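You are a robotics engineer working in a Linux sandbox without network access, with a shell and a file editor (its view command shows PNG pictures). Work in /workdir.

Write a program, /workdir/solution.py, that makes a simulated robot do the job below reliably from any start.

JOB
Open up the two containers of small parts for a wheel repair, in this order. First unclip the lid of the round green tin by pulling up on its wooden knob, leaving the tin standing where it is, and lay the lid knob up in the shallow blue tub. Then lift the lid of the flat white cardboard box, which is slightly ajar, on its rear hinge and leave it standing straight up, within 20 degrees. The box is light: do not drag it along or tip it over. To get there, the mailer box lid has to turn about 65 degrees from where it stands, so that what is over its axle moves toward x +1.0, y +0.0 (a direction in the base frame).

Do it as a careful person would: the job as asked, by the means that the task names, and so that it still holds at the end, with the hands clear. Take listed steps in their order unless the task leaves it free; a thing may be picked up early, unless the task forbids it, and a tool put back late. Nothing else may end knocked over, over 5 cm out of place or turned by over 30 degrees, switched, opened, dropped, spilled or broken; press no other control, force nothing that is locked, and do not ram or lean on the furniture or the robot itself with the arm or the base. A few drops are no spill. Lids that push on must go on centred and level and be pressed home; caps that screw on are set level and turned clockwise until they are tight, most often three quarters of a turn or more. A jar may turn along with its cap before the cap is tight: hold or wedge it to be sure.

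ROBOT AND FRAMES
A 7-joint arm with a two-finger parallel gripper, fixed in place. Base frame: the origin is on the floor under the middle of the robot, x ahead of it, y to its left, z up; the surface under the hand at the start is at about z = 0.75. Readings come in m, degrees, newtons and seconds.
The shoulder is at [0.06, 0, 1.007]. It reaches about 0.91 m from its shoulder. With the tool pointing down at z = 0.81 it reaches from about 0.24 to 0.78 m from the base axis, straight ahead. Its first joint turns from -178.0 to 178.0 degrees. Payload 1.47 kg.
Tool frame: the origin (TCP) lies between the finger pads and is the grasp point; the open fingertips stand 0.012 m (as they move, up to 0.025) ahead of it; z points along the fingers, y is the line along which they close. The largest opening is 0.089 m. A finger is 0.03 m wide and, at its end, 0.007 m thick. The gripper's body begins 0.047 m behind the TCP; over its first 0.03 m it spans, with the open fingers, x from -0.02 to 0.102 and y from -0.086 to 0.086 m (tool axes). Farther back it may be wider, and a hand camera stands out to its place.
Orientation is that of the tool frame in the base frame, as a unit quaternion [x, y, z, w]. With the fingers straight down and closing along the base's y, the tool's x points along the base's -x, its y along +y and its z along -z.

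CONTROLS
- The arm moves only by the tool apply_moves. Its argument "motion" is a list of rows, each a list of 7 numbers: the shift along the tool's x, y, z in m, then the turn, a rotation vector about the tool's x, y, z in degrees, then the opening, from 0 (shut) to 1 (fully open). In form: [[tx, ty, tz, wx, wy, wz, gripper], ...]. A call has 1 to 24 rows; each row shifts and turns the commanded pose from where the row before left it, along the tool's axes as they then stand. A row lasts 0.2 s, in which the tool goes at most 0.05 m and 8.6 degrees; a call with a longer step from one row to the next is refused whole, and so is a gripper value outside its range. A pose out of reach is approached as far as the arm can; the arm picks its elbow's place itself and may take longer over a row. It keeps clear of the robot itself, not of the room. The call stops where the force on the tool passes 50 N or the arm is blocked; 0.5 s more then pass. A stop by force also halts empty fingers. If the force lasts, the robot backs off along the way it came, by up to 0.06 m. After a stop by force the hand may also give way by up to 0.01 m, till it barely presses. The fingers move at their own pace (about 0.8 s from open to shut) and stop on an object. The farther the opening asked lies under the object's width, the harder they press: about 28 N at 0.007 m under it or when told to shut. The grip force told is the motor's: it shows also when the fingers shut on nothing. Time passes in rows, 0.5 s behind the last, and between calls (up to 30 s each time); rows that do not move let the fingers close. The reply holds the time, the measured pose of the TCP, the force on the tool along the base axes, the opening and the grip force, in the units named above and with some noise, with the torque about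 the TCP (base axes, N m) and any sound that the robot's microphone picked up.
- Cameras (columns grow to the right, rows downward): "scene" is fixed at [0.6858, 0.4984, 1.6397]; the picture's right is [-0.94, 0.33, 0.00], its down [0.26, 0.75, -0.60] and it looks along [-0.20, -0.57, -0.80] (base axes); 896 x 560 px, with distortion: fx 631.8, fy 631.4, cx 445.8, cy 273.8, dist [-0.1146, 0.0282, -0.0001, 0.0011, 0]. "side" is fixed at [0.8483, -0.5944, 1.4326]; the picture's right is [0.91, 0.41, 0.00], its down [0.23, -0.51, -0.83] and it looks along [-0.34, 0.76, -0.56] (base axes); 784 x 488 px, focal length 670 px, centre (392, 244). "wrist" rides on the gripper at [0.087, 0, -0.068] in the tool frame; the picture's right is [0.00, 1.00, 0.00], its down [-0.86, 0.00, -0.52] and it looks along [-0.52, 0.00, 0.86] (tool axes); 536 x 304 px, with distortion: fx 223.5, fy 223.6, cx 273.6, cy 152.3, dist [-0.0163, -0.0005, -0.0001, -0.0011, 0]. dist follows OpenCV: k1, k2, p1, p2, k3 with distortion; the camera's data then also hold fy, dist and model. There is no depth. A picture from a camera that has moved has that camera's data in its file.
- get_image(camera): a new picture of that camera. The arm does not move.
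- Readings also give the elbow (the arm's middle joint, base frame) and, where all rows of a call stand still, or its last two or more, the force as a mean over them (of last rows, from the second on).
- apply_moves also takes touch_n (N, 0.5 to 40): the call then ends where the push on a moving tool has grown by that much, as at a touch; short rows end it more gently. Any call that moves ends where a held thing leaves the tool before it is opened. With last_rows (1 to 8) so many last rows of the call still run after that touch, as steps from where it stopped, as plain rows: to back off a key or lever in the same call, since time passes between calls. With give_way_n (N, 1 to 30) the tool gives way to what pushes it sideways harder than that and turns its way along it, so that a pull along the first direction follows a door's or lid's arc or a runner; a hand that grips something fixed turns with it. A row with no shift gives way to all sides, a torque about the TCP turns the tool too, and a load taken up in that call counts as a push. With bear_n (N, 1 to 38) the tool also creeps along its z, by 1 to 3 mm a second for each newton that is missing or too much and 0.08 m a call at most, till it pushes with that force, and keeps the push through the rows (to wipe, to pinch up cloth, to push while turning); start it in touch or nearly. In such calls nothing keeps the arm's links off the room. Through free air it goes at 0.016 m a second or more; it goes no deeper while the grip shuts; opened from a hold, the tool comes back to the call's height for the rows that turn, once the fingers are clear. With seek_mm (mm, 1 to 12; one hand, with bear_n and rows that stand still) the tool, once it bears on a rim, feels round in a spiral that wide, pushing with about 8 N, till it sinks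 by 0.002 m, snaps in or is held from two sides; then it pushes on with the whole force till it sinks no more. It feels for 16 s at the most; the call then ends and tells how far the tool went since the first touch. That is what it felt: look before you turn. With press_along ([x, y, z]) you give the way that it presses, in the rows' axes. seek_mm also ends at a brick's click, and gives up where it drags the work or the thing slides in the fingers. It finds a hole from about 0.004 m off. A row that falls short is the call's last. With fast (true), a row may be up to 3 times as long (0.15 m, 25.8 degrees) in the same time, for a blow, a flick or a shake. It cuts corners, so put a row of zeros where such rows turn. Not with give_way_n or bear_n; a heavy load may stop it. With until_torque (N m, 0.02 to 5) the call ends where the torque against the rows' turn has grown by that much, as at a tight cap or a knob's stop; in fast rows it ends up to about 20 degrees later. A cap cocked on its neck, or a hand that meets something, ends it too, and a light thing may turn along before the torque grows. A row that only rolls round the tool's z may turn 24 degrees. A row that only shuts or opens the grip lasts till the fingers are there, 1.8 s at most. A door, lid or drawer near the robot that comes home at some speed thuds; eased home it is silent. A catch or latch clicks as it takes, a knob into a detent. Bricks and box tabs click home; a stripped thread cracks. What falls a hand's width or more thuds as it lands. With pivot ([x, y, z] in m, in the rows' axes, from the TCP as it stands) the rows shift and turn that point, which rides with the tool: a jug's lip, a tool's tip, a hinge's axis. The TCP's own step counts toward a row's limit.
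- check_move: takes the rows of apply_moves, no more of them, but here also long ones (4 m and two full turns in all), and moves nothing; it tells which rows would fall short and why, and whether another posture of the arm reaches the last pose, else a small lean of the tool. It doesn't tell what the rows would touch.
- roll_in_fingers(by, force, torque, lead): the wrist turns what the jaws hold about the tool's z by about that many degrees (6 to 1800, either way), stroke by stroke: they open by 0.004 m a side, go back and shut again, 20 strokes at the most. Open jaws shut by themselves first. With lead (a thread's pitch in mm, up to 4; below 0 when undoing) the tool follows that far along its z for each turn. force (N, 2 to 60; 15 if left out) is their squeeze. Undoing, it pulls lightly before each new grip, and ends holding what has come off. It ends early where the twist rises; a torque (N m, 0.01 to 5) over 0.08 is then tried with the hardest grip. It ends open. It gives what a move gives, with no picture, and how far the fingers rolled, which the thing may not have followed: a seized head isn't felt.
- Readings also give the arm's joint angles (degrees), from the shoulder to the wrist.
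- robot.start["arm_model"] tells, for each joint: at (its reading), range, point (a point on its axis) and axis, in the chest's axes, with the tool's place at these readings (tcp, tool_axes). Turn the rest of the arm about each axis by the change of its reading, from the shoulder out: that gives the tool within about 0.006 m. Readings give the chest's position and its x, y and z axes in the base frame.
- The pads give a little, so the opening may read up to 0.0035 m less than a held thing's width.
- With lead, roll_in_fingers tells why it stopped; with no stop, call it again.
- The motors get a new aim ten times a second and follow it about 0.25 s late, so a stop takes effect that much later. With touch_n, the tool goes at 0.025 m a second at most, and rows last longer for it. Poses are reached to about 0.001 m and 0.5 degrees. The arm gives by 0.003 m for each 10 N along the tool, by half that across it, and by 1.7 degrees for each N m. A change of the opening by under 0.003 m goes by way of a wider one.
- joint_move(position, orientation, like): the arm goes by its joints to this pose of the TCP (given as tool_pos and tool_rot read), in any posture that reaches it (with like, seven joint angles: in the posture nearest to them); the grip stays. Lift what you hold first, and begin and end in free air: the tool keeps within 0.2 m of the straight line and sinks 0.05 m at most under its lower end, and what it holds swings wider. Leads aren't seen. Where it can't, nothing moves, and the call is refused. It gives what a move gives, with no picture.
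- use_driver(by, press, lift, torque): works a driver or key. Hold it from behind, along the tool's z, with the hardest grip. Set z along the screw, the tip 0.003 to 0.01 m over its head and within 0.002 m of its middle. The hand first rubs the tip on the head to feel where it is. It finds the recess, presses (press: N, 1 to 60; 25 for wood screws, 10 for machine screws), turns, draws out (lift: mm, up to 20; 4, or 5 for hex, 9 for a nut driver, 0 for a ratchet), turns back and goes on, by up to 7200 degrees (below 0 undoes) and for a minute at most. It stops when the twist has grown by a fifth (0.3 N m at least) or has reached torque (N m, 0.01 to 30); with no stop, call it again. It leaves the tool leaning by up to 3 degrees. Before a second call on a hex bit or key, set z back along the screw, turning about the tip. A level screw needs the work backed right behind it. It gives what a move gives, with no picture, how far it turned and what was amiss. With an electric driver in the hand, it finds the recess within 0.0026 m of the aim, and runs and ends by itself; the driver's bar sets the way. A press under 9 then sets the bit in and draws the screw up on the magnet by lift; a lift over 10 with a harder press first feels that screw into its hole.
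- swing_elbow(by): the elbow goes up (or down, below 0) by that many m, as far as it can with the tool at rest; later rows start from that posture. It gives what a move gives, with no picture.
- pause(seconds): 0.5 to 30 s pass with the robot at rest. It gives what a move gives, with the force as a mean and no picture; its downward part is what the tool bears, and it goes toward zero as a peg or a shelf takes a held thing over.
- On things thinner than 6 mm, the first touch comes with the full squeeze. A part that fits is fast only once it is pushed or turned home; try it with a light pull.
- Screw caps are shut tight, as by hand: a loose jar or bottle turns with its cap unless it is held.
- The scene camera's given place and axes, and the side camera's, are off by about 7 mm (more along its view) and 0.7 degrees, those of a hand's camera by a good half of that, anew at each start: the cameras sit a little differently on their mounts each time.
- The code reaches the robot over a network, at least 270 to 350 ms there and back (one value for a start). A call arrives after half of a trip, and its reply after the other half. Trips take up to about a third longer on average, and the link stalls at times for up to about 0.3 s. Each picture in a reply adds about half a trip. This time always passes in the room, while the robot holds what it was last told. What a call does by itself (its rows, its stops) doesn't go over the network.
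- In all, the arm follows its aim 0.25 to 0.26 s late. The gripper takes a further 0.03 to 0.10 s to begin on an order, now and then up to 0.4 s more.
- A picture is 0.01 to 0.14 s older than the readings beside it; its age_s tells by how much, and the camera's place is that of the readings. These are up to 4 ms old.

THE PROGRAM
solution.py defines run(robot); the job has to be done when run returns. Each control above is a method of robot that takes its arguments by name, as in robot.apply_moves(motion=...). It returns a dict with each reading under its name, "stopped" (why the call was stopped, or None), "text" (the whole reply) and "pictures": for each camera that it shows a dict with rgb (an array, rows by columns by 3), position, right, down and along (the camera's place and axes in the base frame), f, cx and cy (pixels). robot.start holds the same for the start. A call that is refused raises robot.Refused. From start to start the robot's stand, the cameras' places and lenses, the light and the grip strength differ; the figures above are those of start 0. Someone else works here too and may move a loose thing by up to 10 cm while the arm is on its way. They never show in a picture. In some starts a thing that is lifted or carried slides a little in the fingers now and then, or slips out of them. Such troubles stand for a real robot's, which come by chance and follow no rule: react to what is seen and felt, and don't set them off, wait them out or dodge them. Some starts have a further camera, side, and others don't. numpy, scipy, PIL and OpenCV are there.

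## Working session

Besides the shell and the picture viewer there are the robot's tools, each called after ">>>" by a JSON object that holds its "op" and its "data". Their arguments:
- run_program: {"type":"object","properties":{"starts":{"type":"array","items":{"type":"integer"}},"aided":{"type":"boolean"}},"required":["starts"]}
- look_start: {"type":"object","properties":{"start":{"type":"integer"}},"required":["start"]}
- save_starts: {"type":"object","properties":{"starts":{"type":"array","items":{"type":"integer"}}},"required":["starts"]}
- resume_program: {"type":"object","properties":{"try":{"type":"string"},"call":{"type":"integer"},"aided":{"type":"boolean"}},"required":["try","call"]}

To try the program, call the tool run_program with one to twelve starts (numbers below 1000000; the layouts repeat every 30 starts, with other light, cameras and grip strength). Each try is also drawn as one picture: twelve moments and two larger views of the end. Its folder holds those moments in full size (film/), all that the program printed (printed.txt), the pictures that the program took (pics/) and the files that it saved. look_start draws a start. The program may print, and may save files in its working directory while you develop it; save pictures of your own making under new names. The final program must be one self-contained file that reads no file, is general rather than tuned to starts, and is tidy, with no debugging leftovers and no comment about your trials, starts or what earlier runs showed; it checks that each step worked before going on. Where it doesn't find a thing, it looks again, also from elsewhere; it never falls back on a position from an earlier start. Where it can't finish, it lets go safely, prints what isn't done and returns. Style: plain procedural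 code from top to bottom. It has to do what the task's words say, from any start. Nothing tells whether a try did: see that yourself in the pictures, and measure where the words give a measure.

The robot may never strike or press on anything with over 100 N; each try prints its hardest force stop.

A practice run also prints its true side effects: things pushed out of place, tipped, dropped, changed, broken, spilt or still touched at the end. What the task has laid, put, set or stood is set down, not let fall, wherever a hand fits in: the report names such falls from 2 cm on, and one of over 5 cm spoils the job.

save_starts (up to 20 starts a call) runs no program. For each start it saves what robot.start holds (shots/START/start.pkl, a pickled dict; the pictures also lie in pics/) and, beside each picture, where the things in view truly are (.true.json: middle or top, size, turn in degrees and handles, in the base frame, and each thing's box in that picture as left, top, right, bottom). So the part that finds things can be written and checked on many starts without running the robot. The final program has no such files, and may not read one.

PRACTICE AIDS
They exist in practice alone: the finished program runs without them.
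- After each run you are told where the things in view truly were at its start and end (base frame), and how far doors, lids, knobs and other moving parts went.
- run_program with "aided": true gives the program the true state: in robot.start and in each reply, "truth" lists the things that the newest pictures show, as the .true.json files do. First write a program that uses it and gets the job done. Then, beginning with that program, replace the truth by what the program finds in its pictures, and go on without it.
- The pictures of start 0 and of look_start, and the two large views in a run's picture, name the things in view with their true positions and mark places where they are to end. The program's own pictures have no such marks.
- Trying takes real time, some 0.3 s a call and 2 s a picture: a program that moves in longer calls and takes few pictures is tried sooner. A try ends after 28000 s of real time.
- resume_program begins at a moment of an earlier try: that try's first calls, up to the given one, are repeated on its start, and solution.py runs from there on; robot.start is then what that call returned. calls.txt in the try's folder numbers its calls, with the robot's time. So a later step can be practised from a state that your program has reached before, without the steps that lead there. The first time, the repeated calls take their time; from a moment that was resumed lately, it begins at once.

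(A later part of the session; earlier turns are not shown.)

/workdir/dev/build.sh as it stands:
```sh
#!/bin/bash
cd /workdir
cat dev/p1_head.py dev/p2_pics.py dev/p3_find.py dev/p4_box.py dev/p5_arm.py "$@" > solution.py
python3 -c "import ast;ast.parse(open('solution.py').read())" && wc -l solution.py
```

```bash
cd /workdir && dev/build.sh && wc solution.py && sed -n 1,330p solution.py
```

```text
832 solution.py
  832  4709 37506 solution.py
"""Take the lid off the green tin and lay it in the blue tub, then stand the white box's lid upright.

Everything is found with the wrist camera. Lengths are in metres, angles in degrees, places in the base frame.
"""
import cv2
import numpy as np
from scipy.optimize import least_squares
from scipy.spatial.transform import Rotation

# The bench and the robot.
TABLE = 0.75
SHOULDER = np.array([0.06, 0.0, 1.007])
UP = np.array([0.0, 0.0, 1.0])
FULL_OPENING = 0.089
FINGER_HALF_WIDTH = 0.015
FINGER_THICKNESS = 0.007
PAD_GIVE = 0.001
TIP_OPEN, TIP_SHUT = 0.012, 0.025

# The tin's lid and its knob, as (radius, height above the knob's middle) rings.
KNOB_RINGS = [(0.008, 0.005), (0.0104, 0.002), (0.0104, -0.002), (0.008, -0.005)]
LID_RINGS = [(0.016, -0.0115), (0.024, -0.0145), (0.031, -0.019), (0.0345, -0.0215), (0.0353, -0.025), (0.0353, -0.039)]
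KNOB_HEIGHT = 0.039
TIN_KNOB_HEIGHT = 0.065

# The tub: length, width and height, the radius of its corners and the height of its floor.
TUB_SIZE = (0.13, 0.095, 0.035)
TUB_CORNER = 0.01
TUB_FLOOR = 0.004

# The box. Its own frame lies on the bench under the middle of the hinge, with x toward the rear.
BOX_DEPTH, BOX_WIDTH, BOX_HEIGHT = 0.1145, 0.112, 0.035
HINGE_HEIGHT, FRONT_WALL = 0.037, 0.112
BOX_LID_LENGTH, FLAP_LENGTH = 0.115, 0.036
FLAP_SHORT_END = 0.052
LEAST_AJAR, AJAR, UPRIGHT = 18.0, 25.0, 90.0

# The least share of an outline that has to agree with the pictures, and the tilts up to which a lid counts as level
# and up to which its knob can be gripped.
LID_MATCH, HELD_LID_MATCH, BOX_MATCH = 0.7, 0.55, 0.4
LEVEL, STEEPEST = 8.0, 60.0

# Lookouts, as heading, distance from the shoulder, height and pitch; and joints 2 to 7 of the working posture.
SURVEY = [(heading, 0.47, 1.08, 55) for heading in (-35, 0, 35)]
FURTHER_LOOKOUTS = [(heading, 0.58, 1.1, 45) for heading in (50, 17, -17, -50)]
ELBOW_UP = [0, 0, 110, 0, 20, 0]

# Heights of the TCP for travel and for a close look, and of the carried lid's lowest point.
CLEAR_HEIGHT, HOVER_HEIGHT, CARRY_HEIGHT = TABLE + 0.2, TABLE + 0.13, TABLE + 0.05

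# The hold on the knob: the opening that goes round it, its place ahead of the TCP, its width, the lid's weight in N.
KNOB_PITCH = 70.0
KNOB_GRIP = 0.55
KNOB_AHEAD = 0.0185
KNOB_WIDTH = 0.0208
LID_LOAD_LIMIT = 1.2

# The hold under the flap: the fingers' pitch, and how deep they go for a firm hold.
FLAP_PITCH = 40.0
FIRM_DEPTH = 0.013

ATTEMPTS = 6


class Unfinished(Exception):
    """A step that cannot be completed."""


# ---------------------------------------------------------------- geometry

def turn(axis, degrees):
    return Rotation.from_euler(axis, degrees, degrees=True).as_matrix()


def tool_axes(heading, pitch):
    """The fingers point along the heading, pitched down; they close level and the camera is on top."""
    level = np.array([[0.0, 0.0, 1.0], [0.0, -1.0, 0.0], [1.0, 0.0, 0.0]])
    return turn("z", heading) @ turn("y", pitch) @ level


def bearing(point):
    return np.degrees(np.arctan2(point[1] - SHOULDER[1], point[0] - SHOULDER[0]))


def level_distance(a, b):
    return np.hypot(a[0] - b[0], a[1] - b[1])


def tip_reach(opening):
    """How far the fingertips stand ahead of the TCP at this opening."""
    return TIP_SHUT - (TIP_SHUT - TIP_OPEN) * (opening / FULL_OPENING) ** 2


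def block(xs, ys, zs):
    return np.array([[x, y, z] for x in xs for y in ys for z in zs])


def rings(profile):
    angles = np.linspace(0, 2 * np.pi, 48, endpoint=False)
    return np.vstack([np.c_[r * np.cos(angles), r * np.sin(angles), np.full(48, z)] for r, z in profile])


# ---------------------------------------------------------------- pictures

def make_view(picture, position, axes, opening, mount):
    """An undistorted, white-balanced wrist picture with its camera, corrected by the mount's error."""
    matrix = np.array([[picture["f"], 0, picture["cx"]], [0, picture.get("fy", picture["f"]), picture["cy"]], [0, 0, 1]])
    height, width = picture["rgb"].shape[:2]
    maps = cv2.initUndistortRectifyMap(matrix, np.array(picture.get("dist", np.zeros(5))), None, matrix,
                                       (width, height), cv2.CV_32FC1)
    rgb = cv2.remap(picture["rgb"].astype(np.float32), *maps, cv2.INTER_LINEAR, borderMode=cv2.BORDER_REPLICATE)
    grey = rgb.mean(axis=2)
    low, high = np.percentile(grey, [70, 92])
    rgb /= np.median(rgb[(grey >= low) & (grey <= high)], axis=0)
    view = {"rgb": rgb, "grey": rgb.mean(axis=2), "matrix": matrix, "tcp": position, "tool": axes, "opening": opening,
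            "eye": np.array(picture["position"], float),
            "axes": np.column_stack([picture["right"], picture["down"], picture["along"]])}
    view = remounted(view, mount)
    view["clear"] = ~hand_mask(view)
    return view


def remounted(view, mount):
    """The view with its camera shifted along the tool's axes and rolled about its line of sight."""
    return {**view, "eye": view["eye"] + view["tool"] @ mount[:3], "axes": view["axes"] @ turn("z", mount[3])}


def project(view, points):
    seen = (np.asarray(points) - view["eye"]) @ view["axes"] @ view["matrix"].T
    return seen[..., :2] / np.maximum(seen[..., 2:], 1e-3)


def on_level(view, pixel, z):
    """The point at height z that this pixel shows."""
    ray = view["axes"] @ np.linalg.solve(view["matrix"], [pixel[0], pixel[1], 1.0])
    return view["eye"] + ray * (z - view["eye"][2]) / min(ray[2], -1e-3)


def sample(image, pixels):
    """The image at these pixels, interpolated; zero outside it."""
    grid = np.asarray(pixels, np.float32)
    values = cv2.remap(np.asarray(image, np.float32), grid.reshape(-1, grid.shape[-2], 2), None, cv2.INTER_LINEAR)
    return values.reshape(grid.shape[:-1] + image.shape[2:])


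def hull(view, points):
    return cv2.convexHull(np.clip(project(view, points), -5000, 5000).astype(np.float32))[:, 0].astype(float)


def silhouette(view, points):
    mask = np.zeros(view["grey"].shape, np.uint8)
    return cv2.fillConvexPoly(mask, np.round(hull(view, points)).astype(np.int32), 1) > 0


def grown(mask, pixels):
    return cv2.dilate(mask.astype(np.uint8), np.ones((2 * pixels + 1, 2 * pixels + 1), np.uint8)) > 0


def hand_mask(view):
    """The pixels that the fingers and their links may cover, and the picture's border."""
    mask = np.ones(view["grey"].shape, bool)
    mask[2:-2, 2:-2] = False
    inner, tip = view["opening"] / 2, tip_reach(view["opening"])
    for side in (-1, 1):
        finger = block((-0.017, 0.017), (side * (inner - 0.001), side * (inner + 0.009)), (tip + 0.002, tip - 0.05))
        shank = block((-0.017, 0.017), (side * inner, side * (inner + 0.015)), (tip - 0.014, tip - 0.05))
        link = np.vstack([block((-0.02, 0.02), (side * inner, side * (inner + 0.02)), (tip - 0.034,)),
                          block((-0.02, 0.02), (side * inner, side * (inner + 0.05)), (tip - 0.065,))])
        for part in (finger, shank, link):
            mask |= silhouette(view, view["tcp"] + part @ view["tool"].T)
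    return mask


def colour_mask(view, hues, saturation):
    hue, chroma, value = cv2.split(cv2.cvtColor(cv2.GaussianBlur(view["rgb"], (0, 0), 0.7), cv2.COLOR_RGB2HSV))
    return (hue > hues[0]) & (hue < hues[1]) & (chroma > saturation) & (value > 0.1)


def green(view):
    return colour_mask(view, (80, 165), 0.2)


def blue(view):
    return colour_mask(view, (185, 218), 0.2)


def wooden(view):
    return colour_mask(view, (12, 60), 0.25)


def strongest_edge(image, pixels, normals, reach):
    """The sharpest change within reach of each pixel along its normal: where it lies and how strong it is."""
    offsets = np.arange(-reach - 1, reach + 1.01, 0.25)
    profiles = sample(image, pixels[:, None] + offsets[:, None] * normals[:, None]).reshape(len(pixels), len(offsets), -1)
    slopes = np.linalg.norm(profiles[:, 8:] - profiles[:, :-8], axis=2) / 2
    best = slopes.argmax(axis=1)
    inner = (best > 0) & (best < slopes.shape[1] - 1)
    return pixels + offsets[4:-4][best][:, None] * normals, slopes.max(axis=1) * inner


def border_pixels(image, mask, usable):
    """Points of the picture's edge along the outer border of a mask, where the picture is usable."""
    soft = cv2.GaussianBlur(mask.astype(np.float32), (0, 0), 1.5)
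    contours = cv2.findContours((soft > 0.5).astype(np.uint8), cv2.RETR_EXTERNAL, cv2.CHAIN_APPROX_NONE)[0]
    pixels = np.array([(x, y) for contour in contours for x, y in contour[:, 0] if usable[y, x]], float).reshape(-1, 2)
    if not len(pixels):
        return pixels
    normals = sample(np.dstack(np.gradient(soft)[::-1]), pixels)
    normals /= np.maximum(np.linalg.norm(normals, axis=1), 1e-6)[:, None]
    edge, strength = strongest_edge(image, pixels, normals, 3)
    return edge[strength > 0]


def outside_by(view, points, pixels):
    """How far each pixel lies outside the outline of a convex body (below zero: inside)."""
    corners = hull(view, points)
    sides = np.roll(corners, -1, axis=0) - corners
    normals = np.c_[sides[:, 1], -sides[:, 0]] / np.maximum(np.linalg.norm(sides, axis=1), 1e-9)[:, None]
    return (pixels @ normals.T - np.sum(corners * normals, axis=1)).max(axis=1)


def robust_fit(residuals, start, units):
    """Least squares that disregards outliers. The units are small steps of each parameter."""
    start, units = np.array(start, float), np.array(units, float)
    steps = np.zeros(len(start))
    for tolerance in (4.0, 1.0):
        steps = least_squares(lambda s: residuals(start + (s - 100) * units), steps + 100, loss="cauchy",
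                              f_scale=tolerance, diff_step=1e-3, max_nfev=30).x - 100
    return start + steps * units


def mount_error(views):
    """How the camera sits on its mount, from where the open fingers show in uncorrected views."""
    view = views[0]
    brightest = np.max([v["grey"] for v in views], axis=0)
    inner, tip = view["opening"] / 2 + PAD_GIVE, tip_reach(view["opening"])
    fingers = []
    for side in (-1, 1):
        corners = view["tcp"] + block((-FINGER_HALF_WIDTH, FINGER_HALF_WIDTH),
                                      (side * inner, side * (inner + FINGER_THICKNESS)), (tip, tip - 0.06)) @ view["tool"].T
        near = grown(silhouette(view, corners), 25)
        dark = near & (brightest < 0.55)
        pixels = border_pixels(brightest, dark, ~grown(~near, 3))
        if len(pixels) < 30:
            return np.zeros(4)
        depth = pixels[:, 1] - pixels[:, 1].min()
        inward = side * (pixels[:, 0] - pixels[depth < 3, 0].mean()) < 0
        fingers.append((corners, pixels[depth < np.where(inward, 75, 20)]))

    def residuals(mount):
        moved = remounted(view, mount)
        return np.concatenate([outside_by(moved, corners, pixels) for corners, pixels in fingers] + [mount / [0.01, 0.01, 0.01, 0.3]])

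    return robust_fit(residuals, np.zeros(4), [0.001, 0.001, 0.001, 0.3])


# ---------------------------------------------------------------- the tin's lid

def knobs_in(view):
    """Wooden knobs that stand on a round green lid, best first, as (score, place)."""
    is_green, is_wood = green(view), wooden(view)
    count, _, stats, middles = cv2.connectedComponentsWithStats(is_wood.astype(np.uint8))
    found = []
    for index in range(1, count):
        for height in (TIN_KNOB_HEIGHT, KNOB_HEIGHT):
            place = on_level(view, middles[index], TABLE + height)
            knob = silhouette(view, place + rings(KNOB_RINGS))
            if not 0.4 * knob.sum() < stats[index, cv2.CC_STAT_AREA] < 1.8 * knob.sum():
                continue
            lid = silhouette(view, place + rings(LID_RINGS)) & ~grown(knob, 1)
            if (lid & view["clear"]).sum() < 0.6 * lid.sum() + 20:
                continue
            around = silhouette(view, place + rings([(0.06, -0.02)])) & ~lid & view["clear"]
            score = is_green[lid & view["clear"]].mean() - 0.5 * is_green[around].mean()
            if score > 0.25:
                found.append((score, place))
    return sorted(found, key=lambda item: -item[0])


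def lid_axes(lid):
    """A lid is the middle of its knob, followed by its tilts about x and y."""
    return turn("y", lid[4]) @ turn("x", lid[3])


def lid_tilt(lid):
    return np.hypot(lid[3], lid[4])


def lid_points(profile, lid):
    return lid[:3] + rings(profile) @ lid_axes(lid).T


def fit_lid(views, guess):
    """The lid from the outlines of its rim and knob, and the share of the outlines that agrees with it."""
    place, outlines = guess[:3], []
    for view in views:
        knob_zone = silhouette(view, place + rings([(0.022, 0.0)]))
        lid_zone = silhouette(view, place + rings([(0.055, -0.02)]))
        knob = wooden(view) & knob_zone
        outlines.append((view, KNOB_RINGS, border_pixels(view["rgb"], knob, view["clear"])))
        outlines.append((view, LID_RINGS, border_pixels(view["rgb"], green(view) & lid_zone, view["clear"] & ~grown(knob, 3))))

    def misses(trial):
        return np.concatenate([outside_by(view, lid_points(profile, trial), pixels) for view, profile, pixels in outlines])

    lid = robust_fit(lambda trial: np.append(misses(trial), trial[3:] / 3), guess, [0.001, 0.001, 0.001, 1, 1])
    return lid, np.sum(np.abs(misses(lid)) < 2) / max(len(misses(lid)), 50)


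def find_lid(view):
    """The green lid with its knob up, or None."""
    for _, place in knobs_in(view)[:4]:
        lid, quality = fit_lid([view], np.append(place, [0, 0]))
        if quality > LID_MATCH and TABLE + 0.025 < lid[2] < TABLE + 0.1 and lid_tilt(lid) < STEEPEST:
            return lid
    return None


# ---------------------------------------------------------------- the tub

def tub_points(tub):
    """A tub is (x, y, heading of its long side)."""
    corners = block((-1, 1), (-1, 1), (0,)) * [TUB_SIZE[0] / 2 - TUB_CORNER, TUB_SIZE[1] / 2 - TUB_CORNER, 0]
    rounding = rings([(TUB_CORNER - 0.002, 0.0), (TUB_CORNER, TUB_SIZE[2])])[::3]
    return (corners[:, None] + rounding).reshape(-1, 3) @ turn("z", tub[2]).T + [tub[0], tub[1], TABLE]


def find_tub(view, near=None):
    """The blue tub, which the hand and the lid may partly hide, or None."""
    is_blue = blue(view)
```

```bash
cd /workdir && sed -n 330,900p solution.py | head -c 29000
```

```text
    is_blue = blue(view)
    usable = view["clear"] & ~grown(green(view) | wooden(view), 2)
    step = 0.003
    xs, ys = np.meshgrid(view["eye"][0] + np.arange(-0.5, 0.5, step), view["eye"][1] + np.arange(-0.5, 0.5, step))
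    pixels = project(view, np.dstack([xs, ys, np.full(xs.shape, TABLE + 0.8 * TUB_SIZE[2])]))
    plan_blue, plan_other = sample(is_blue & usable, pixels), sample(~is_blue & usable, pixels)
    allowed = np.ones(xs.shape, bool) if near is None else np.hypot(xs - near[0], ys - near[1]) < 0.2
    u, v = np.meshgrid(np.arange(-35, 36) * step, np.arange(-35, 36) * step)
    best_score, tub = 0.2, None
    for heading in range(0, 180, 6):
        c, s = np.cos(np.radians(heading)), np.sin(np.radians(heading))
        beyond = np.maximum(np.abs(c * u + s * v) - TUB_SIZE[0] / 2, np.abs(c * v - s * u) - TUB_SIZE[1] / 2)
        inside, rim = (beyond < 0).astype(np.float32), ((beyond > 0.003) & (beyond < 0.02)).astype(np.float32)
        scores = (cv2.filter2D(plan_blue, -1, inside - 2 * rim) - 2 * cv2.filter2D(plan_other, -1, inside)) / inside.sum()
        at = np.unravel_index(np.argmax(scores * allowed), scores.shape)
        if scores[at] > best_score and allowed[at]:
            best_score, tub = scores[at], np.array([xs[at], ys[at], heading])
    if tub is None:
        return None
    zone = grown(silhouette(view, tub_points(tub)), 12)
    outline = border_pixels(view["rgb"], is_blue & zone, ~grown(~usable, 2))
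    if len(outline) < 40:
        return None
    guess = tub
    tub = robust_fit(lambda t: np.append(outside_by(view, tub_points(t), outline), (t - guess) / [0.01, 0.01, 10]),
                     guess, [0.001, 0.001, 1])
    return tub if np.mean(np.abs(outside_by(view, tub_points(tub), outline)) < 2.5) > 0.6 else None


# ---------------------------------------------------------------- the box

def box_to_base(box, points):
    """A box is (x, y, heading, lid angle, height of the bench under it), with x and y under its hinge's middle."""
    return np.asarray(points) @ turn("z", box[2]).T + [box[0], box[1], box[4]]


def lid_point(angle, along, below, y=0.0):
    """A point of the box's lid in the box's frame: so far from the hinge and so far under the lid's face."""
    c, s = np.cos(np.radians(angle)), np.sin(np.radians(angle))
    return np.array([-along * c - below * s, y, HINGE_HEIGHT + along * s - below * c])


def box_faces(angle):
    """The four walls, the lid and its flap, each as four corners in order."""
    half = BOX_WIDTH / 2
    plan = [(0, -half), (0, half), (-BOX_DEPTH, half), (-BOX_DEPTH, -half)]
    walls = [[(*a, 0), (*b, 0), (*b, BOX_HEIGHT), (*a, BOX_HEIGHT)] for a, b in zip(plan, plan[1:] + plan[:1])]
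    lid = [lid_point(angle, along, 0, y) for along, y in [(0, half), (0, -half), (BOX_LID_LENGTH, -half), (BOX_LID_LENGTH, half)]]
    flap = [lid_point(angle, BOX_LID_LENGTH, below, y)
            for below, y in [(0, half), (0, -FLAP_SHORT_END), (FLAP_LENGTH, -FLAP_SHORT_END), (FLAP_LENGTH, half)]]
    return np.array(walls + [lid, flap], float)


def box_edges(angle, spacing):
    """Points along the box's edges, and the way the edge runs at each, in the box's frame."""
    faces = box_faces(angle)
    edges = [(face[i], face[(i + 1) % 4]) for face in faces[:4] for i in range(3)]
    edges = edges[:2] + edges[3:] + [(face[i], face[(i + 1) % 4]) for face, sides in zip(faces[4:], [range(4), range(1, 4)]) for i in sides]
    points, ways = [], []
    for a, b in edges:
        count = max(2, round(np.linalg.norm(b - a) / spacing))
        points.append(a + (np.arange(count)[:, None] + 0.5) / count * (b - a))
        ways.append(np.tile((b - a) / np.linalg.norm(b - a), (count, 1)))
    return np.vstack(points), np.vstack(ways)


def in_sight(box, points, eye):
    """Which of these points of the box are not hidden from the eye by the box itself."""
    eye = turn("z", box[2]).T @ (eye - box_to_base(box, np.zeros(3)))
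    on_wall = points[:, 2] < BOX_HEIGHT - 0.001
    points = points + 0.02 * on_wall[:, None] * (points - [-BOX_DEPTH / 2, 0, 0]) * [1, 1, 0]
    seen = np.ones(len(points), bool)
    for face in box_faces(box[3]):
        sides = np.array([face[1] - face[0], face[3] - face[0]])
        normal = np.cross(*sides)
        share = ((face[0] - points) @ normal) / ((eye - points) @ normal + 1e-15)
        hit = (points + share[:, None] * (eye - points) - face[0]) @ sides.T / np.sum(sides ** 2, axis=1)
        seen &= ~((share > 0.001) & (share < 1) & np.all((hit > -0.01) & (hit < 1.01), axis=1))
    return seen


def edge_normals(view, points, ways):
    runs = project(view, points + 0.001 * ways) - project(view, points)
    return runs[..., ::-1] * [1, -1] / np.maximum(np.linalg.norm(runs, axis=-1, keepdims=True), 1e-9)


def edge_field(view, blur):
    """For each pixel the direction of its edge as a doubled angle, faint or strong alike, and whether it is unlike card."""
    smooth = cv2.GaussianBlur(np.log(view["grey"] + 0.05), (0, 0), 1.0)
    gy, gx = np.gradient(smooth)
    weight = view["clear"] / (gx ** 2 + gy ** 2 + 0.012 ** 2)
    unlike = ((np.ptp(view["rgb"], axis=2) > 0.16) | (view["grey"] < 0.4)) & view["clear"]
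    return cv2.GaussianBlur(np.dstack([(gx ** 2 - gy ** 2) * weight, 2 * gx * gy * weight, unlike]).astype(np.float32), (0, 0), blur)


def box_scores(view, field, box, shifts):
    """How well the picture's edges agree with the box, for each of these level shifts of it."""
    points, ways = box_edges(box[3], 0.012)
    seen = in_sight(box, points, view["eye"])
    points, ways = box_to_base(box, points[seen]), ways[seen] @ turn("z", box[2]).T
    nx, ny = edge_normals(view, points, ways).T
    found = sample(field, project(view, points + shifts[:, None]))
    agreement = (found[..., 0] * (nx ** 2 - ny ** 2) + found[..., 1] * 2 * nx * ny).mean(axis=1)
    card = [lid_point(box[3], BOX_LID_LENGTH * along, 0, BOX_WIDTH * y) for along in (0.3, 0.6, 0.9) for y in (-0.4, -0.15, 0.15, 0.4)]
    return agreement - sample(field, project(view, box_to_base(box, card) + shifts[:, None]))[..., 2].mean(axis=1)


def search_box(views, places, headings, angles):
    """The box near any of these places that agrees best with the pictures."""
    fields = [edge_field(view, 1.5) for view in views]
    offsets = np.arange(-0.027, 0.028, 0.006)
    shifts = block(offsets, offsets, (0,))
    best_score, best = -np.inf, None
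    for x, y in places:
        middle = np.array([x - BOX_DEPTH / 2, y, TABLE])
        seeing = [(view, field) for view, field in zip(views, fields) if in_picture(view, middle)]
        for heading, angle in [(h, a) for h in headings for a in angles] if seeing else []:
            box = np.array([x, y, heading, angle, TABLE])
            scores = sum(box_scores(view, field, box, shifts) for view, field in seeing) / np.sqrt(len(seeing))
            if scores.max() > best_score:
                best_score, best = scores.max(), box + np.append(shifts[scores.argmax()], [0, 0])
    return best


def in_picture(view, point):
    u, v = project(view, point)
    return 0 < u < view["grey"].shape[1] and 0 < v < view["grey"].shape[0]


def fit_box(views, box):
    """The box drawn onto the nearest edges in the pictures, and the least share of its edges that a picture confirms."""
    images = [cv2.GaussianBlur(view["grey"], (0, 0), 0.8) for view in views]
    for reach in (6, 4, 2.5, 2.5):
        points, ways = box_edges(box[3], 0.004)
        matches = []
        for view, image in zip(views, images):
            places = box_to_base(box, points)
            pixels, normals = project(view, places), edge_normals(view, places, ways @ turn("z", box[2]).T)
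            seen = in_sight(box, points, view["eye"]) & (sample(grown(~view["clear"], 4) == 0, pixels) > 0.99)
            if seen.sum() > 20:
                edge, strength = strongest_edge(image, pixels[seen], normals[seen], reach)
                matches.append((view, seen, edge, normals[seen], np.clip(strength / 0.012 - 0.25, 0, 1)))
        if not matches:
            return box, 0.0

        def misses(trial):
            places = box_to_base(trial, box_edges(trial[3], 0.004)[0])
            return [np.sum((project(view, places[seen]) - edge) * normals, axis=1) for view, seen, edge, normals, _ in matches]

        weights = np.concatenate([match[4] for match in matches])
        box = robust_fit(lambda b: np.append(np.concatenate(misses(b)) * weights, (b[4] - TABLE) / 0.001), box,
                         [0.001, 0.001, 1, 1, 0.001])
    return box, min(np.mean((np.abs(miss) < 1.5) & (match[4] > 0.1)) for miss, match in zip(misses(box), matches))



def find_box(views, near=None):
    """The white box, ajar anywhere within the arm's reach or at any angle not far from where it was, or None."""
    grid = np.arange(-0.96, 0.97, 0.06)
    if near is None:
        places = [(x, y) for x in grid for y in grid if x > 0.3 and 0.45 < level_distance((x, y), SHOULDER) < 1.0]
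        box = search_box(views, places, range(-30, 31, 10), [AJAR])
    else:
        places = [near[:2] + (x, y) for x in grid for y in grid if np.hypot(x, y) < 0.15]
        box = search_box(views, places, near[2] + np.arange(-30, 31, 10), np.arange(AJAR, 100, 10))
    if box is None:
        return None
    box, quality = fit_box([view for view in views if in_picture(view, box_to_base(box, [-BOX_DEPTH / 2, 0, 0]))], box)
    return box if quality > BOX_MATCH and box[3] > LEAST_AJAR else None


# ---------------------------------------------------------------- the arm

def tool_pose(arm):
    return np.array(arm["reading"]["tool_pos"], float), Rotation.from_quat(arm["reading"]["tool_rot"]).as_matrix()


def at_height(pose, z):
    return np.append(pose[0][:2], z), pose[1]


def polar_pose(heading, radius, z, pitch):
    """A pose that faces away from the shoulder."""
    return at_height((SHOULDER + turn("z", heading) @ [radius, 0, 0], tool_axes(heading, pitch)), z)


def holding(arm):
    return arm["grip"] == 0 and 0.5 < arm["reading"]["gripper_width"] / KNOB_WIDTH < 1.35


def try_move(arm, poses, step=0.04, **limits):
    """Go through these poses in straight lines. False if a touch, a force or a slip ended the move early."""
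    position, axes = tool_pose(arm)
    rows = []
    for goal, goal_axes in poses:
        swing = Rotation.from_matrix(axes.T @ goal_axes).as_rotvec()
        count = int(max(np.linalg.norm(goal - position) / step, np.degrees(np.linalg.norm(swing)) / 8)) + 1
        for _ in range(count):
            rows.append([*(axes.T @ (goal - position) / count), *(np.degrees(swing) / count), arm["grip"]])
            axes = axes @ Rotation.from_rotvec(swing / count).as_matrix()
        position = goal
    for first in range(0, len(rows), 24):
        arm["reading"] = arm["robot"].apply_moves(motion=np.array(rows[first:first + 24]).tolist(), **limits)
        if arm["reading"]["stopped"]:
            return False
    return True


def move(arm, poses, step=0.04):
    """A move through free air, which nothing should stop but the loss of what is held."""
    held = holding(arm)
    if not try_move(arm, poses, step) and holding(arm) == held:
        raise Unfinished(f"the arm was stopped ({arm['reading']['stopped']})")


def move_exactly(arm, pose, step=0.02):
    for _ in range(3):
        move(arm, [pose], step)
        miss = np.linalg.norm(tool_pose(arm)[0] - pose[0])
        if miss < 0.001:
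            return
    if miss > 0.004:
        raise Unfinished("the hand cannot reach the place")


def travel(arm, heading, radius, z, pitch):
    """Rise clear of the bench and swing round the shoulder to a lookout."""
    here = tool_pose(arm)
    start = bearing(here[0])
    headings = np.linspace(start, heading, int(abs(heading - start) / 40) + 2)[1:]
    move(arm, [at_height(here, max(here[0][2], CLEAR_HEIGHT))] + [polar_pose(h, radius, z, pitch) for h in headings])


def set_grip(arm, grip):
    arm["grip"] = grip
    arm["reading"] = arm["robot"].apply_moves(motion=[[0, 0, 0, 0, 0, 0, grip]])


def load_on_tool(arm):
    return -arm["robot"].pause(seconds=1.5)["mean force"][2]


def take_picture(arm):
    picture = arm["robot"].get_image(camera="wrist")["pictures"]["wrist"]
    return picture, *tool_pose(arm), arm["reading"]["gripper_width"]


def look(arm):
    return make_view(*take_picture(arm), arm["mount"])


def survey(arm):
    """Look over the bench with open fingers, which also tells how the camera sits on its mount."""
    position, axes = polar_pose(*SURVEY[0])
    set_grip(arm, 1.0)
    arm["reading"] = arm["robot"].joint_move(position=position.tolist(), like=[SURVEY[0][0], *ELBOW_UP],
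                                             orientation=Rotation.from_matrix(axes).as_quat().tolist())
    pictures = []
    for lookout in SURVEY:
        travel(arm, *lookout)
        pictures.append(take_picture(arm))
    arm["mount"] = mount_error([make_view(*picture, np.zeros(4)) for picture in pictures])
    return [make_view(*picture, arm["mount"]) for picture in pictures]


def search(arm, finder, near, name):
    """Look for a thing from over where it was last seen, then from higher up, then all over the bench."""
    lookouts = SURVEY + FURTHER_LOOKOUTS
    if near is not None:
        heading, distance = bearing(near), level_distance(near, SHOULDER)
        lookouts = [(heading, np.clip(distance - 0.07, 0.42, 0.66), CLEAR_HEIGHT, 60),
                    (heading + 12, np.clip(distance - 0.12, 0.42, 0.6), 1.05, 55),
                    (heading - 12, np.clip(distance - 0.12, 0.42, 0.6), 1.05, 55)] + lookouts
    for lookout in lookouts:
        travel(arm, *lookout)
        view = look(arm)
        found = finder(view)
        if found is not None:
            return found, view
    raise Unfinished(f"{name} is nowhere to be seen")


def first_found(finder, views):
    return next((found for found in map(finder, views) if found is not None), None)


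# ---------------------------------------------------------------- first step: the tin's lid into the tub

def grasp_pitch(place):
    """Nearly straight down, but leaning outward as much as the arm's reach asks for."""
    return np.interp(level_distance(place, SHOULDER), [0.76, 0.83], [KNOB_PITCH, 55])


def grasp_pose(lid):
    axes = tool_axes(bearing(lid), grasp_pitch(lid))
    if lid_tilt(lid) > LEVEL:
        axes = lid_axes(lid) @ axes
    return lid[:3] - KNOB_AHEAD * axes[:, 2], axes


def measure_lid(arm, near):
    """Find the lid and measure it from two heights, ending just above it."""
    for _ in range(ATTEMPTS):
        near, far_view = search(arm, find_lid, near, "the green lid with its knob up")
        move(arm, [at_height(grasp_pose(np.append(near[:3], [0, 0])), HOVER_HEIGHT)])
        view = look(arm)
        lid, quality = fit_lid([view], near)
        if quality > LID_MATCH and level_distance(lid, near) < 0.006:
            return fit_lid([far_view, view], lid)[0], view
    raise Unfinished("the tin's lid cannot be measured")


def lies_in_tub(lid, tub):
    if tub is None:
        return False
    offset = np.abs(turn("z", -tub[2]) @ (lid[:3] - [tub[0], tub[1], TABLE + TUB_FLOOR + KNOB_HEIGHT]))
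    return np.all(offset < [TUB_SIZE[0] / 2 - 0.025, TUB_SIZE[1] / 2 - 0.025, 0.008]) and lid_tilt(lid) < LEVEL


def lift_lid(arm, lid):
    """Grip the knob and pull it straight up. True if the lid, and only the lid, then hangs in the fingers."""
    grasp = grasp_pose(lid)
    move_exactly(arm, (grasp[0] + 0.04 * lid_axes(lid)[:, 2], grasp[1]))
    unloaded = load_on_tool(arm)
    if not try_move(arm, [grasp], 0.004, touch_n=4):
        return False
    seen, quality = fit_lid([look(arm)], lid)
    if quality < LID_MATCH or level_distance(seen, lid) > 0.004:
        return False
    move_exactly(arm, grasp_pose(np.append(seen[:2], lid[2:])), 0.003)
    for opening in (KNOB_WIDTH + 0.005, KNOB_WIDTH - 0.001, 0):
        set_grip(arm, opening / FULL_OPENING)
    if not holding(arm):
        return False
    pull = max(CARRY_HEIGHT - lid_points(LID_RINGS, lid)[:, 2].min(), 0.02)
    try_move(arm, [at_height(tool_pose(arm), grasp[0][2] + pull)], 0.003)
    return holding(arm) and load_on_tool(arm) - unloaded < LID_LOAD_LIMIT


def carry_over(arm, tub, lid):
    """Bring the held lid low over the middle of the tub, as level as the arm's reach allows."""
    position, axes = tool_pose(arm)
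    upward = lid_axes(lid)[:, 2] @ axes
    pitch = np.clip(np.degrees(np.arctan2(-upward[2], upward[0])), 55, grasp_pitch(tub))
    goal_axes = tool_axes(bearing(tub), pitch)
    rim = (lid_points(LID_RINGS[-1:], lid) - position) @ axes @ goal_axes.T
    goal = np.append(tub[:2] - rim[:, :2].mean(axis=0), CARRY_HEIGHT - rim[:, 2].min())
    try_move(arm, [at_height((position, axes), max(position[2], goal[2])), (goal, goal_axes)], 0.02)


def held_lid(arm, view):
    """The lid as it hangs in the fingers, where it may have slid."""
    position, axes = tool_pose(arm)
    upward = axes @ tool_axes(0, KNOB_PITCH)[2]
    tilts = np.degrees([-np.arcsin(upward[1]), np.arctan2(upward[0], upward[2])])
    expected = np.append(position + KNOB_AHEAD * axes[:, 2], tilts)
    lid, quality = fit_lid([view], expected)
    return lid if quality > HELD_LID_MATCH and np.linalg.norm(lid[:3] - expected[:3]) < 0.02 else expected


def lay_in_tub(arm, tub):
    """Lower the held lid till it rests on the tub's floor, or till it is lost. Gives the tub's latest place."""
    lid = held_lid(arm, look(arm))
    for _ in range(ATTEMPTS):
        carry_over(arm, tub, lid)
        if not holding(arm):
            return tub
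        view = look(arm)
        seen = find_tub(view, tub)
        if seen is None:
            seen, view = search(arm, find_tub, tub, "the blue tub")
        tub, lid = seen, held_lid(arm, view)
        rim = lid_points(LID_RINGS[-1:], lid)
        if level_distance(rim.mean(axis=0), tub) > 0.004:
            continue
        above = tool_pose(arm)
        rest = above[0][2] - (rim[:, 2].min() - TABLE - TUB_FLOOR)
        try_move(arm, [at_height(above, rest - 0.012)], 0.003, touch_n=2.5)
        if not holding(arm) or tool_pose(arm)[0][2] < rest + 0.01:
            return tub
        try_move(arm, [above], 0.01)
        lid = held_lid(arm, look(arm))
    raise Unfinished("the lid does not go down into the tub")


def set_down(arm):
    """Lower what the fingers hold till it rests on whatever is under it."""
    if holding(arm):
        try_move(arm, [at_height(tool_pose(arm), TABLE + KNOB_HEIGHT)], 0.003, touch_n=2.5)


def put_lid_in_tub(arm, views):
    tub, _ = search(arm, find_tub, first_found(find_tub, views), "the blue tub")
    near = first_found(find_lid, views)
    set_grip(arm, KNOB_GRIP)
    for _ in range(ATTEMPTS):
        lid, view = measure_lid(arm, near)
        if lies_in_tub(lid, find_tub(view, lid)):
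            return
        if lift_lid(arm, lid):
            tub = lay_in_tub(arm, tub)
        else:
            set_down(arm)
        set_grip(arm, KNOB_GRIP)
        near = tool_pose(arm)[0]
    raise Unfinished("the lid does not come to lie in the tub")


# ---------------------------------------------------------------- second step: the box's lid upright

def measure_box(arm, box):
    """Measure the box from both sides and from the front, looking for it anew if it is not where it was."""
    for _ in range(ATTEMPTS):
        height = np.interp(box[3], [AJAR, UPRIGHT], [0.15, 0.19])
        views = []
        for side in (0.14, -0.14, 0.0):
            move(arm, [(box_to_base(box, [-0.2, side, height]), tool_axes(box[2], 35))])
            views.append(look(arm))
        seen, quality = fit_box(views, search_box(views, [box[:2]], [box[2]], range(0, 140, 5)))
        if quality > BOX_MATCH:
            return seen, views
        box, _ = search(arm, lambda view: find_box([view], box), box, "the white box")
    raise Unfinished("the white box cannot be measured")


def finger_pose(box, angle, depth, gap):
    """The shut fingers, with their tips so deep past the flap's edge and their upper face so far under it."""
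    axes = tool_axes(box[2], FLAP_PITCH)
    edge = box_to_base(box, lid_point(angle, BOX_LID_LENGTH, FLAP_LENGTH))
    return edge + axes @ [-gap - FINGER_HALF_WIDTH, 0, depth - TIP_SHUT], axes


def room_under_flap(box):
    """How deep the fingertips may go, halfway to the front wall, and how far under the flap, clear of the bench."""
    axes = tool_axes(0, FLAP_PITCH)
    edge = lid_point(box[3], BOX_LID_LENGTH, FLAP_LENGTH)
    to_wall = ([-FRONT_WALL, 0, BOX_HEIGHT] - edge) @ axes
    depth = FIRM_DEPTH if to_wall[0] < -0.05 else min(to_wall[2] / 2, FIRM_DEPTH)
    gap = min((edge[2] + depth * axes[2, 2] - 0.006) / axes[2, 0] - 2 * FINGER_HALF_WIDTH, 0.013)
    if depth < 0.003 or gap < 0.003:
        raise Unfinished("the fingers do not fit under the box's flap")
    return depth, gap


def push_lid_up(arm, box, views):
    """Reach under the flap and raise it along its arc. Gives the box as it should then stand."""
    depth, gap = room_under_flap(box)
    move(arm, [finger_pose(box, box[3], -0.03, gap)], 0.02)
    seen, quality = fit_box(views + [look(arm)], box)
    if quality < BOX_MATCH or level_distance(seen, box) > 0.004:
        return box
    box = seen
    move_exactly(arm, finger_pose(box, box[3], -0.012, gap))
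    # With little room the hold is shallow: then the lid is only raised far enough for a firm one.
    goal = UPRIGHT if depth == FIRM_DEPTH else box[3] + 20
    if try_move(arm, [finger_pose(box, box[3], depth, gap)], 0.004, touch_n=5):
        arc = np.linspace(box[3], goal, int((goal - box[3]) / 2) + 1)
        move(arm, [finger_pose(box, angle, depth, 0) for angle in arc], 0.005)
        box = np.array([*box[:3], goal, box[4]])
    move(arm, [finger_pose(box, box[3], min(depth, 0.008), 0.8 * gap), finger_pose(box, box[3], -0.035, gap)], 0.008)
    return box


def stand_box_lid_up(arm, views):
    box = find_box(views)
    if box is None:
        box, _ = search(arm, lambda view: find_box([view]), None, "the white box")
    travel(arm, bearing(box) + 12, level_distance(box, SHOULDER) - 0.24, 1.0, 50)
    set_grip(arm, 0)
    for _ in range(ATTEMPTS):
        box, views = measure_box(arm, box)
        if box[3] > UPRIGHT - 10:
            break
        box = push_lid_up(arm, box, views)
    else:
        box, _ = measure_box(arm, box)
    if abs(box[3] - UPRIGHT) > 17:
        raise Unfinished(f"the box's lid stands at {box[3]:.0f} degrees")


# ---------------------------------------------------------------- the job

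def let_go(arm):
    """Set down what is held and draw the hand back and up, clear of everything."""
    if holding(arm):
        set_down(arm)
        set_grip(arm, KNOB_GRIP)
    position, axes = tool_pose(arm)
    back = position - 0.05 * axes[:, 2], axes
    try_move(arm, [back, at_height(back, max(back[0][2], 1.0))], 0.02)


def run(robot):
    arm = {"robot": robot, "reading": robot.start, "grip": 1.0, "mount": np.zeros(4)}
    to_do = ["lay the tin's lid in the tub", "stand the box's lid upright"]
    try:
        views = survey(arm)
        for step in (put_lid_in_tub, stand_box_lid_up):
            step(arm, views)
            print(f"Done: {to_do.pop(0)}.")
    except (Unfinished, robot.Refused) as trouble:
        print(f"Not done: {'; '.join(to_do)}. Reason: {trouble}.")
    let_go(arm)
```

```bash
cd /workdir && ls runs | tail -30; ls runs/017_start209 runs/017_start209/film; cat dev/x2.py; cat dev/mkfault.py; cat dev/hook.py
```

```text
010_start12
010_start9
011_start100
011_start101
011_start102
011_start103
011_start104
011_start105
011_start106
011_start107
014_start18
014_start217
014_start230
014_start27
014_start28
015_start200
015_start201
015_start202
015_start203
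015_start204
015_start205
016_start202
016_start206
016_start207
016_start208
016_start209
016_start210
017_start209
017_start210
017_start211
runs/017_start209:
calls.txt
film
film.png
log.pkl
out.txt
pics
printed.txt
solution.py

runs/017_start209/film:
00_0s.png
01_6s.png
02_6s.png
03_13s.png
04_20s.png
05_27s.png
06_27s.png
07_33s.png
08_39s.png
09_45s.png
10_45s.png
11_45s.png
FAULTS={(0.3549, 0.1579, 1.1054): ['shove', [[[-0.1, 0.09], [-0.1, 0.025]]], 'boxonly'], (0.4288, -0.2179, 1.0713): ['shove', [[[-0.06, -0.09], [-0.06, 0.01]]], 'boxonly'], (0.4104, -0.0671, 1.0954): ['shove', [[[-0.095, -0.09], [-0.095, -0.015]]], 'boxonly']}
def once(name, change, nth=1):
    f = globals()[name]; n = [0]
    def g(*a, **k):
        n[0] += 1
        return change(f, *a, **k) if n[0] == nth else f(*a, **k)
    globals()[name] = g
def true(robot, name):
    for _, r in LOG[::-1]:
        for t in r.get("truth", []):
            if t["name"] == name and not (name == "lid" and t["size"][0] < 0.05): return t
def dev_run(robot):
    p = np.array(robot.start["tool_pos"])
    fault = min(FAULTS.items(), key=lambda kv: np.linalg.norm(p - kv[0]))[1]
    say("FAULT", fault)
    if fault[0] == "slip":
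        def slip(f, arm, tub, lid):
            f(arm, np.append(lid[:2] + fault[1] * (tub[:2] - lid[:2]), 0) + [*fault[2:4], 0], lid)
            set_grip(arm, 0.6); arm["robot"].pause(seconds=1); try_move(arm, [at_height(tool_pose(arm), 0.875)]); set_grip(arm, 0); look(arm)
            say("DROPPED", true(robot, "lid"))
        once("carry_over", slip)
    if fault[0] == "stale":
        once("lay_in_tub", lambda f, arm, tub: f(arm, tub + [*fault[1], 0]))
        once("lift_lid", lambda f, arm, lid: f(arm, lid + [*fault[2], 0, 0, 0]))
        once("measure_box", lambda f, arm, box: f(arm, box + [*fault[3], 0, 0, 0]))
    if fault[0] == "shove":
        def shove(f, arm, box):
            for a, b in fault[1]:
                R = tool_axes(-45 * np.sign(a[1]), 40); P = lambda q, z: (box_to_base(box, [*q, z]) - 0.025 * R[:, 2], R)
                move(arm, [P(a, 0.15)]); move(arm, [P(a, 0.016)], 0.02); move(arm, [P(b, 0.016)], 0.005)
                move(arm, [P(np.array(b) + 0.3 * (np.array(a) - b), 0.016), P(np.array(b) + 0.3 * (np.array(a) - b), 0.17)], 0.02)
            look(arm); say("SHOVED", true(robot, "mailer box lid"), true(robot, "mailer box"))
            return f(arm, box)
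        once("measure_box", shove)
    if fault[-1] == "lidonly":
        globals()["stand_box_lid_up"] = lambda arm, views: None
    if fault[-1] == "boxonly":
        globals()["put_lid_in_tub"] = lambda arm, views: None
    real_run(robot)
    say("END", true(robot, "lid"), true(robot, "sponge tub"), true(robot, "screw tin"))
import pickle,sys,json
F=json.loads(sys.argv[1])
T={tuple(pickle.load(open(f'shots/{k}/start.pkl','rb'))['tool_pos']):v for k,v in F.items()}
open('dev/x2.py','w').write('FAULTS='+repr(T)+'\n'+open('dev/faults.py').read())


# ================================================================ development harness
import pickle, time, builtins
np.set_printoptions(precision=4, suppress=True, linewidth=200)
LOG = []
def say(*a): builtins.print(*a, file=open("out.txt", "a"))
class Spy:
    def __init__(s, robot): s.r = robot; s.start = robot.start; s.Refused = robot.Refused; s.last = robot.start; s.tag = "survey"
    def __getattr__(s, name):
        def call(**kw):
            r = getattr(s.r, name)(**kw)
            if name == "get_image":
                r["pose"] = s.last; LOG.append((s.tag, r))
            elif "tool_pos" in r:
                s.last = r
                if r.get("stopped") or r.get("heard") or len(kw.get("motion",[]))==1: say("   ", name, r["time"], r["tool_pos"], r.get("stopped") and r["stopped"][:90], r.get("heard"), r["ft_force"], r["gripper_width"], r["finger_force"])
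            return r
        return call
SPY = []
def traced(name, tag=False):
    f = globals()[name]
    def g(*a, **k):
        if tag: old = SPY[0].tag; SPY[0].tag = name
        r = f(*a, **k)
        if tag: SPY[0].tag = old
        o = tuple(x for x in r if not isinstance(x, (dict, list))) if isinstance(r, tuple) else (None if isinstance(r, list) else r)
        say(SPY[0].last["time"], len(LOG), name, o)
        return r
    globals()[name] = g
for n in ("measure_lid", "lift_lid", "lay_in_tub", "measure_box", "push_lid_up", "search"): traced(n, True)
for n in ("fit_lid", "find_tub", "fit_box", "load_on_tool", "lies_in_tub", "room_under_flap", "mount_error"): traced(n)
real_run = run
def run(robot):
    SPY.append(Spy(robot)); LOG.append(("start", robot.start))
    try: (dev_run if "dev_run" in globals() else real_run)(SPY[0])
    finally: pickle.dump(LOG, open("log.pkl", "wb"))
```

```bash
cd /workdir && cat runs/017_start209/out.txt | cut -c1-400; cat runs/017_start209/calls.txt | cut -c1-200 | head -60; cat runs/017_start209/printed.txt
```

```text
FAULT ['shove', [[[-0.1, 0.09], [-0.1, 0.025]]], 'boxonly']
    apply_moves 1.0 [0.3549, 0.158, 1.1054] None None [-0.5, -1.0, 0.0] 0.0883 0.1
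12.7 4 mount_error [ 0.0071 -0.0022 -0.0035 -0.2515]
12.7 4 fit_box (array([ 0.8328,  0.0786, -1.0088, 23.027 ,  0.7513]), np.float64(0.6067415730337079))
    apply_moves 21.3 [0.574, 0.1635, 1.0001] None None [1.0, 0.0, 0.0] 0.0 22.4
    apply_moves 30.1 [0.7201, 0.1196, 0.7834] None thud [-0.7, 0.2, 0.0] 0.0 22.3
SHOVED {'name': 'mailer box lid', 'centre': [0.767, 0.045, 0.782], 'handles': [[0.721, 0.039, 0.77]], 'moves': 'turns', 'axis': [-0.19, 0.98, 0.0], 'pivot': [0.834, 0.061, 0.786], 'now': -0.0, 'shut_open': [0.0, 170.0]} {'name': 'mailer box', 'centre': [0.778, 0.047, 0.767], 'size': [0.112, 0.115, 0.035], 'yaw': -79.0, 'tilt': 0, 'foot_top_z': [0.75, 0.785]}
42.1 8 fit_box (array([0.831 , 0.057 , 6.7566, 0.7721, 0.7531]), np.float64(0.43983402489626555))
42.1 8 measure_box (array([0.831 , 0.057 , 6.7566, 0.7721, 0.7531]),)
END {'name': 'lid', 'centre': [0.4, 0.35, 0.798], 'size': [0.071, 0.071, 0.044], 'yaw': -90.0, 'tilt': 0, 'foot_top_z': [0.776, 0.82], 'handles': [[0.4, 0.35, 0.815]]} None {'name': 'screw tin', 'centre': [0.4, 0.35, 0.77], 'size': [0.066, 0.066, 0.04], 'yaw': -90.0, 'tilt': 0, 'foot_top_z': [0.75, 0.79]}
1 1.0 s apply_moves
2 4.9 s joint_move
3 6.2 s apply_moves
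4 6.5 s get_image
5 9.4 s apply_moves
6 9.9 s get_image
7 12.7 s apply_moves
8 13.0 s get_image
9 19.4 s apply_moves
10 21.3 s apply_moves
11 24.1 s apply_moves
12 26.4 s apply_moves
13 30.1 s apply_moves
14 32.8 s apply_moves
15 33.1 s get_image
16 35.5 s apply_moves
17 35.8 s get_image
18 39.2 s apply_moves
19 39.5 s get_image
20 42.1 s apply_moves
21 42.4 s get_image
22 45.2 s apply_moves
Done: lay the tin's lid in the tub.
Not done: stand the box's lid upright. Reason: the fingers do not fit under the box's flap.
```

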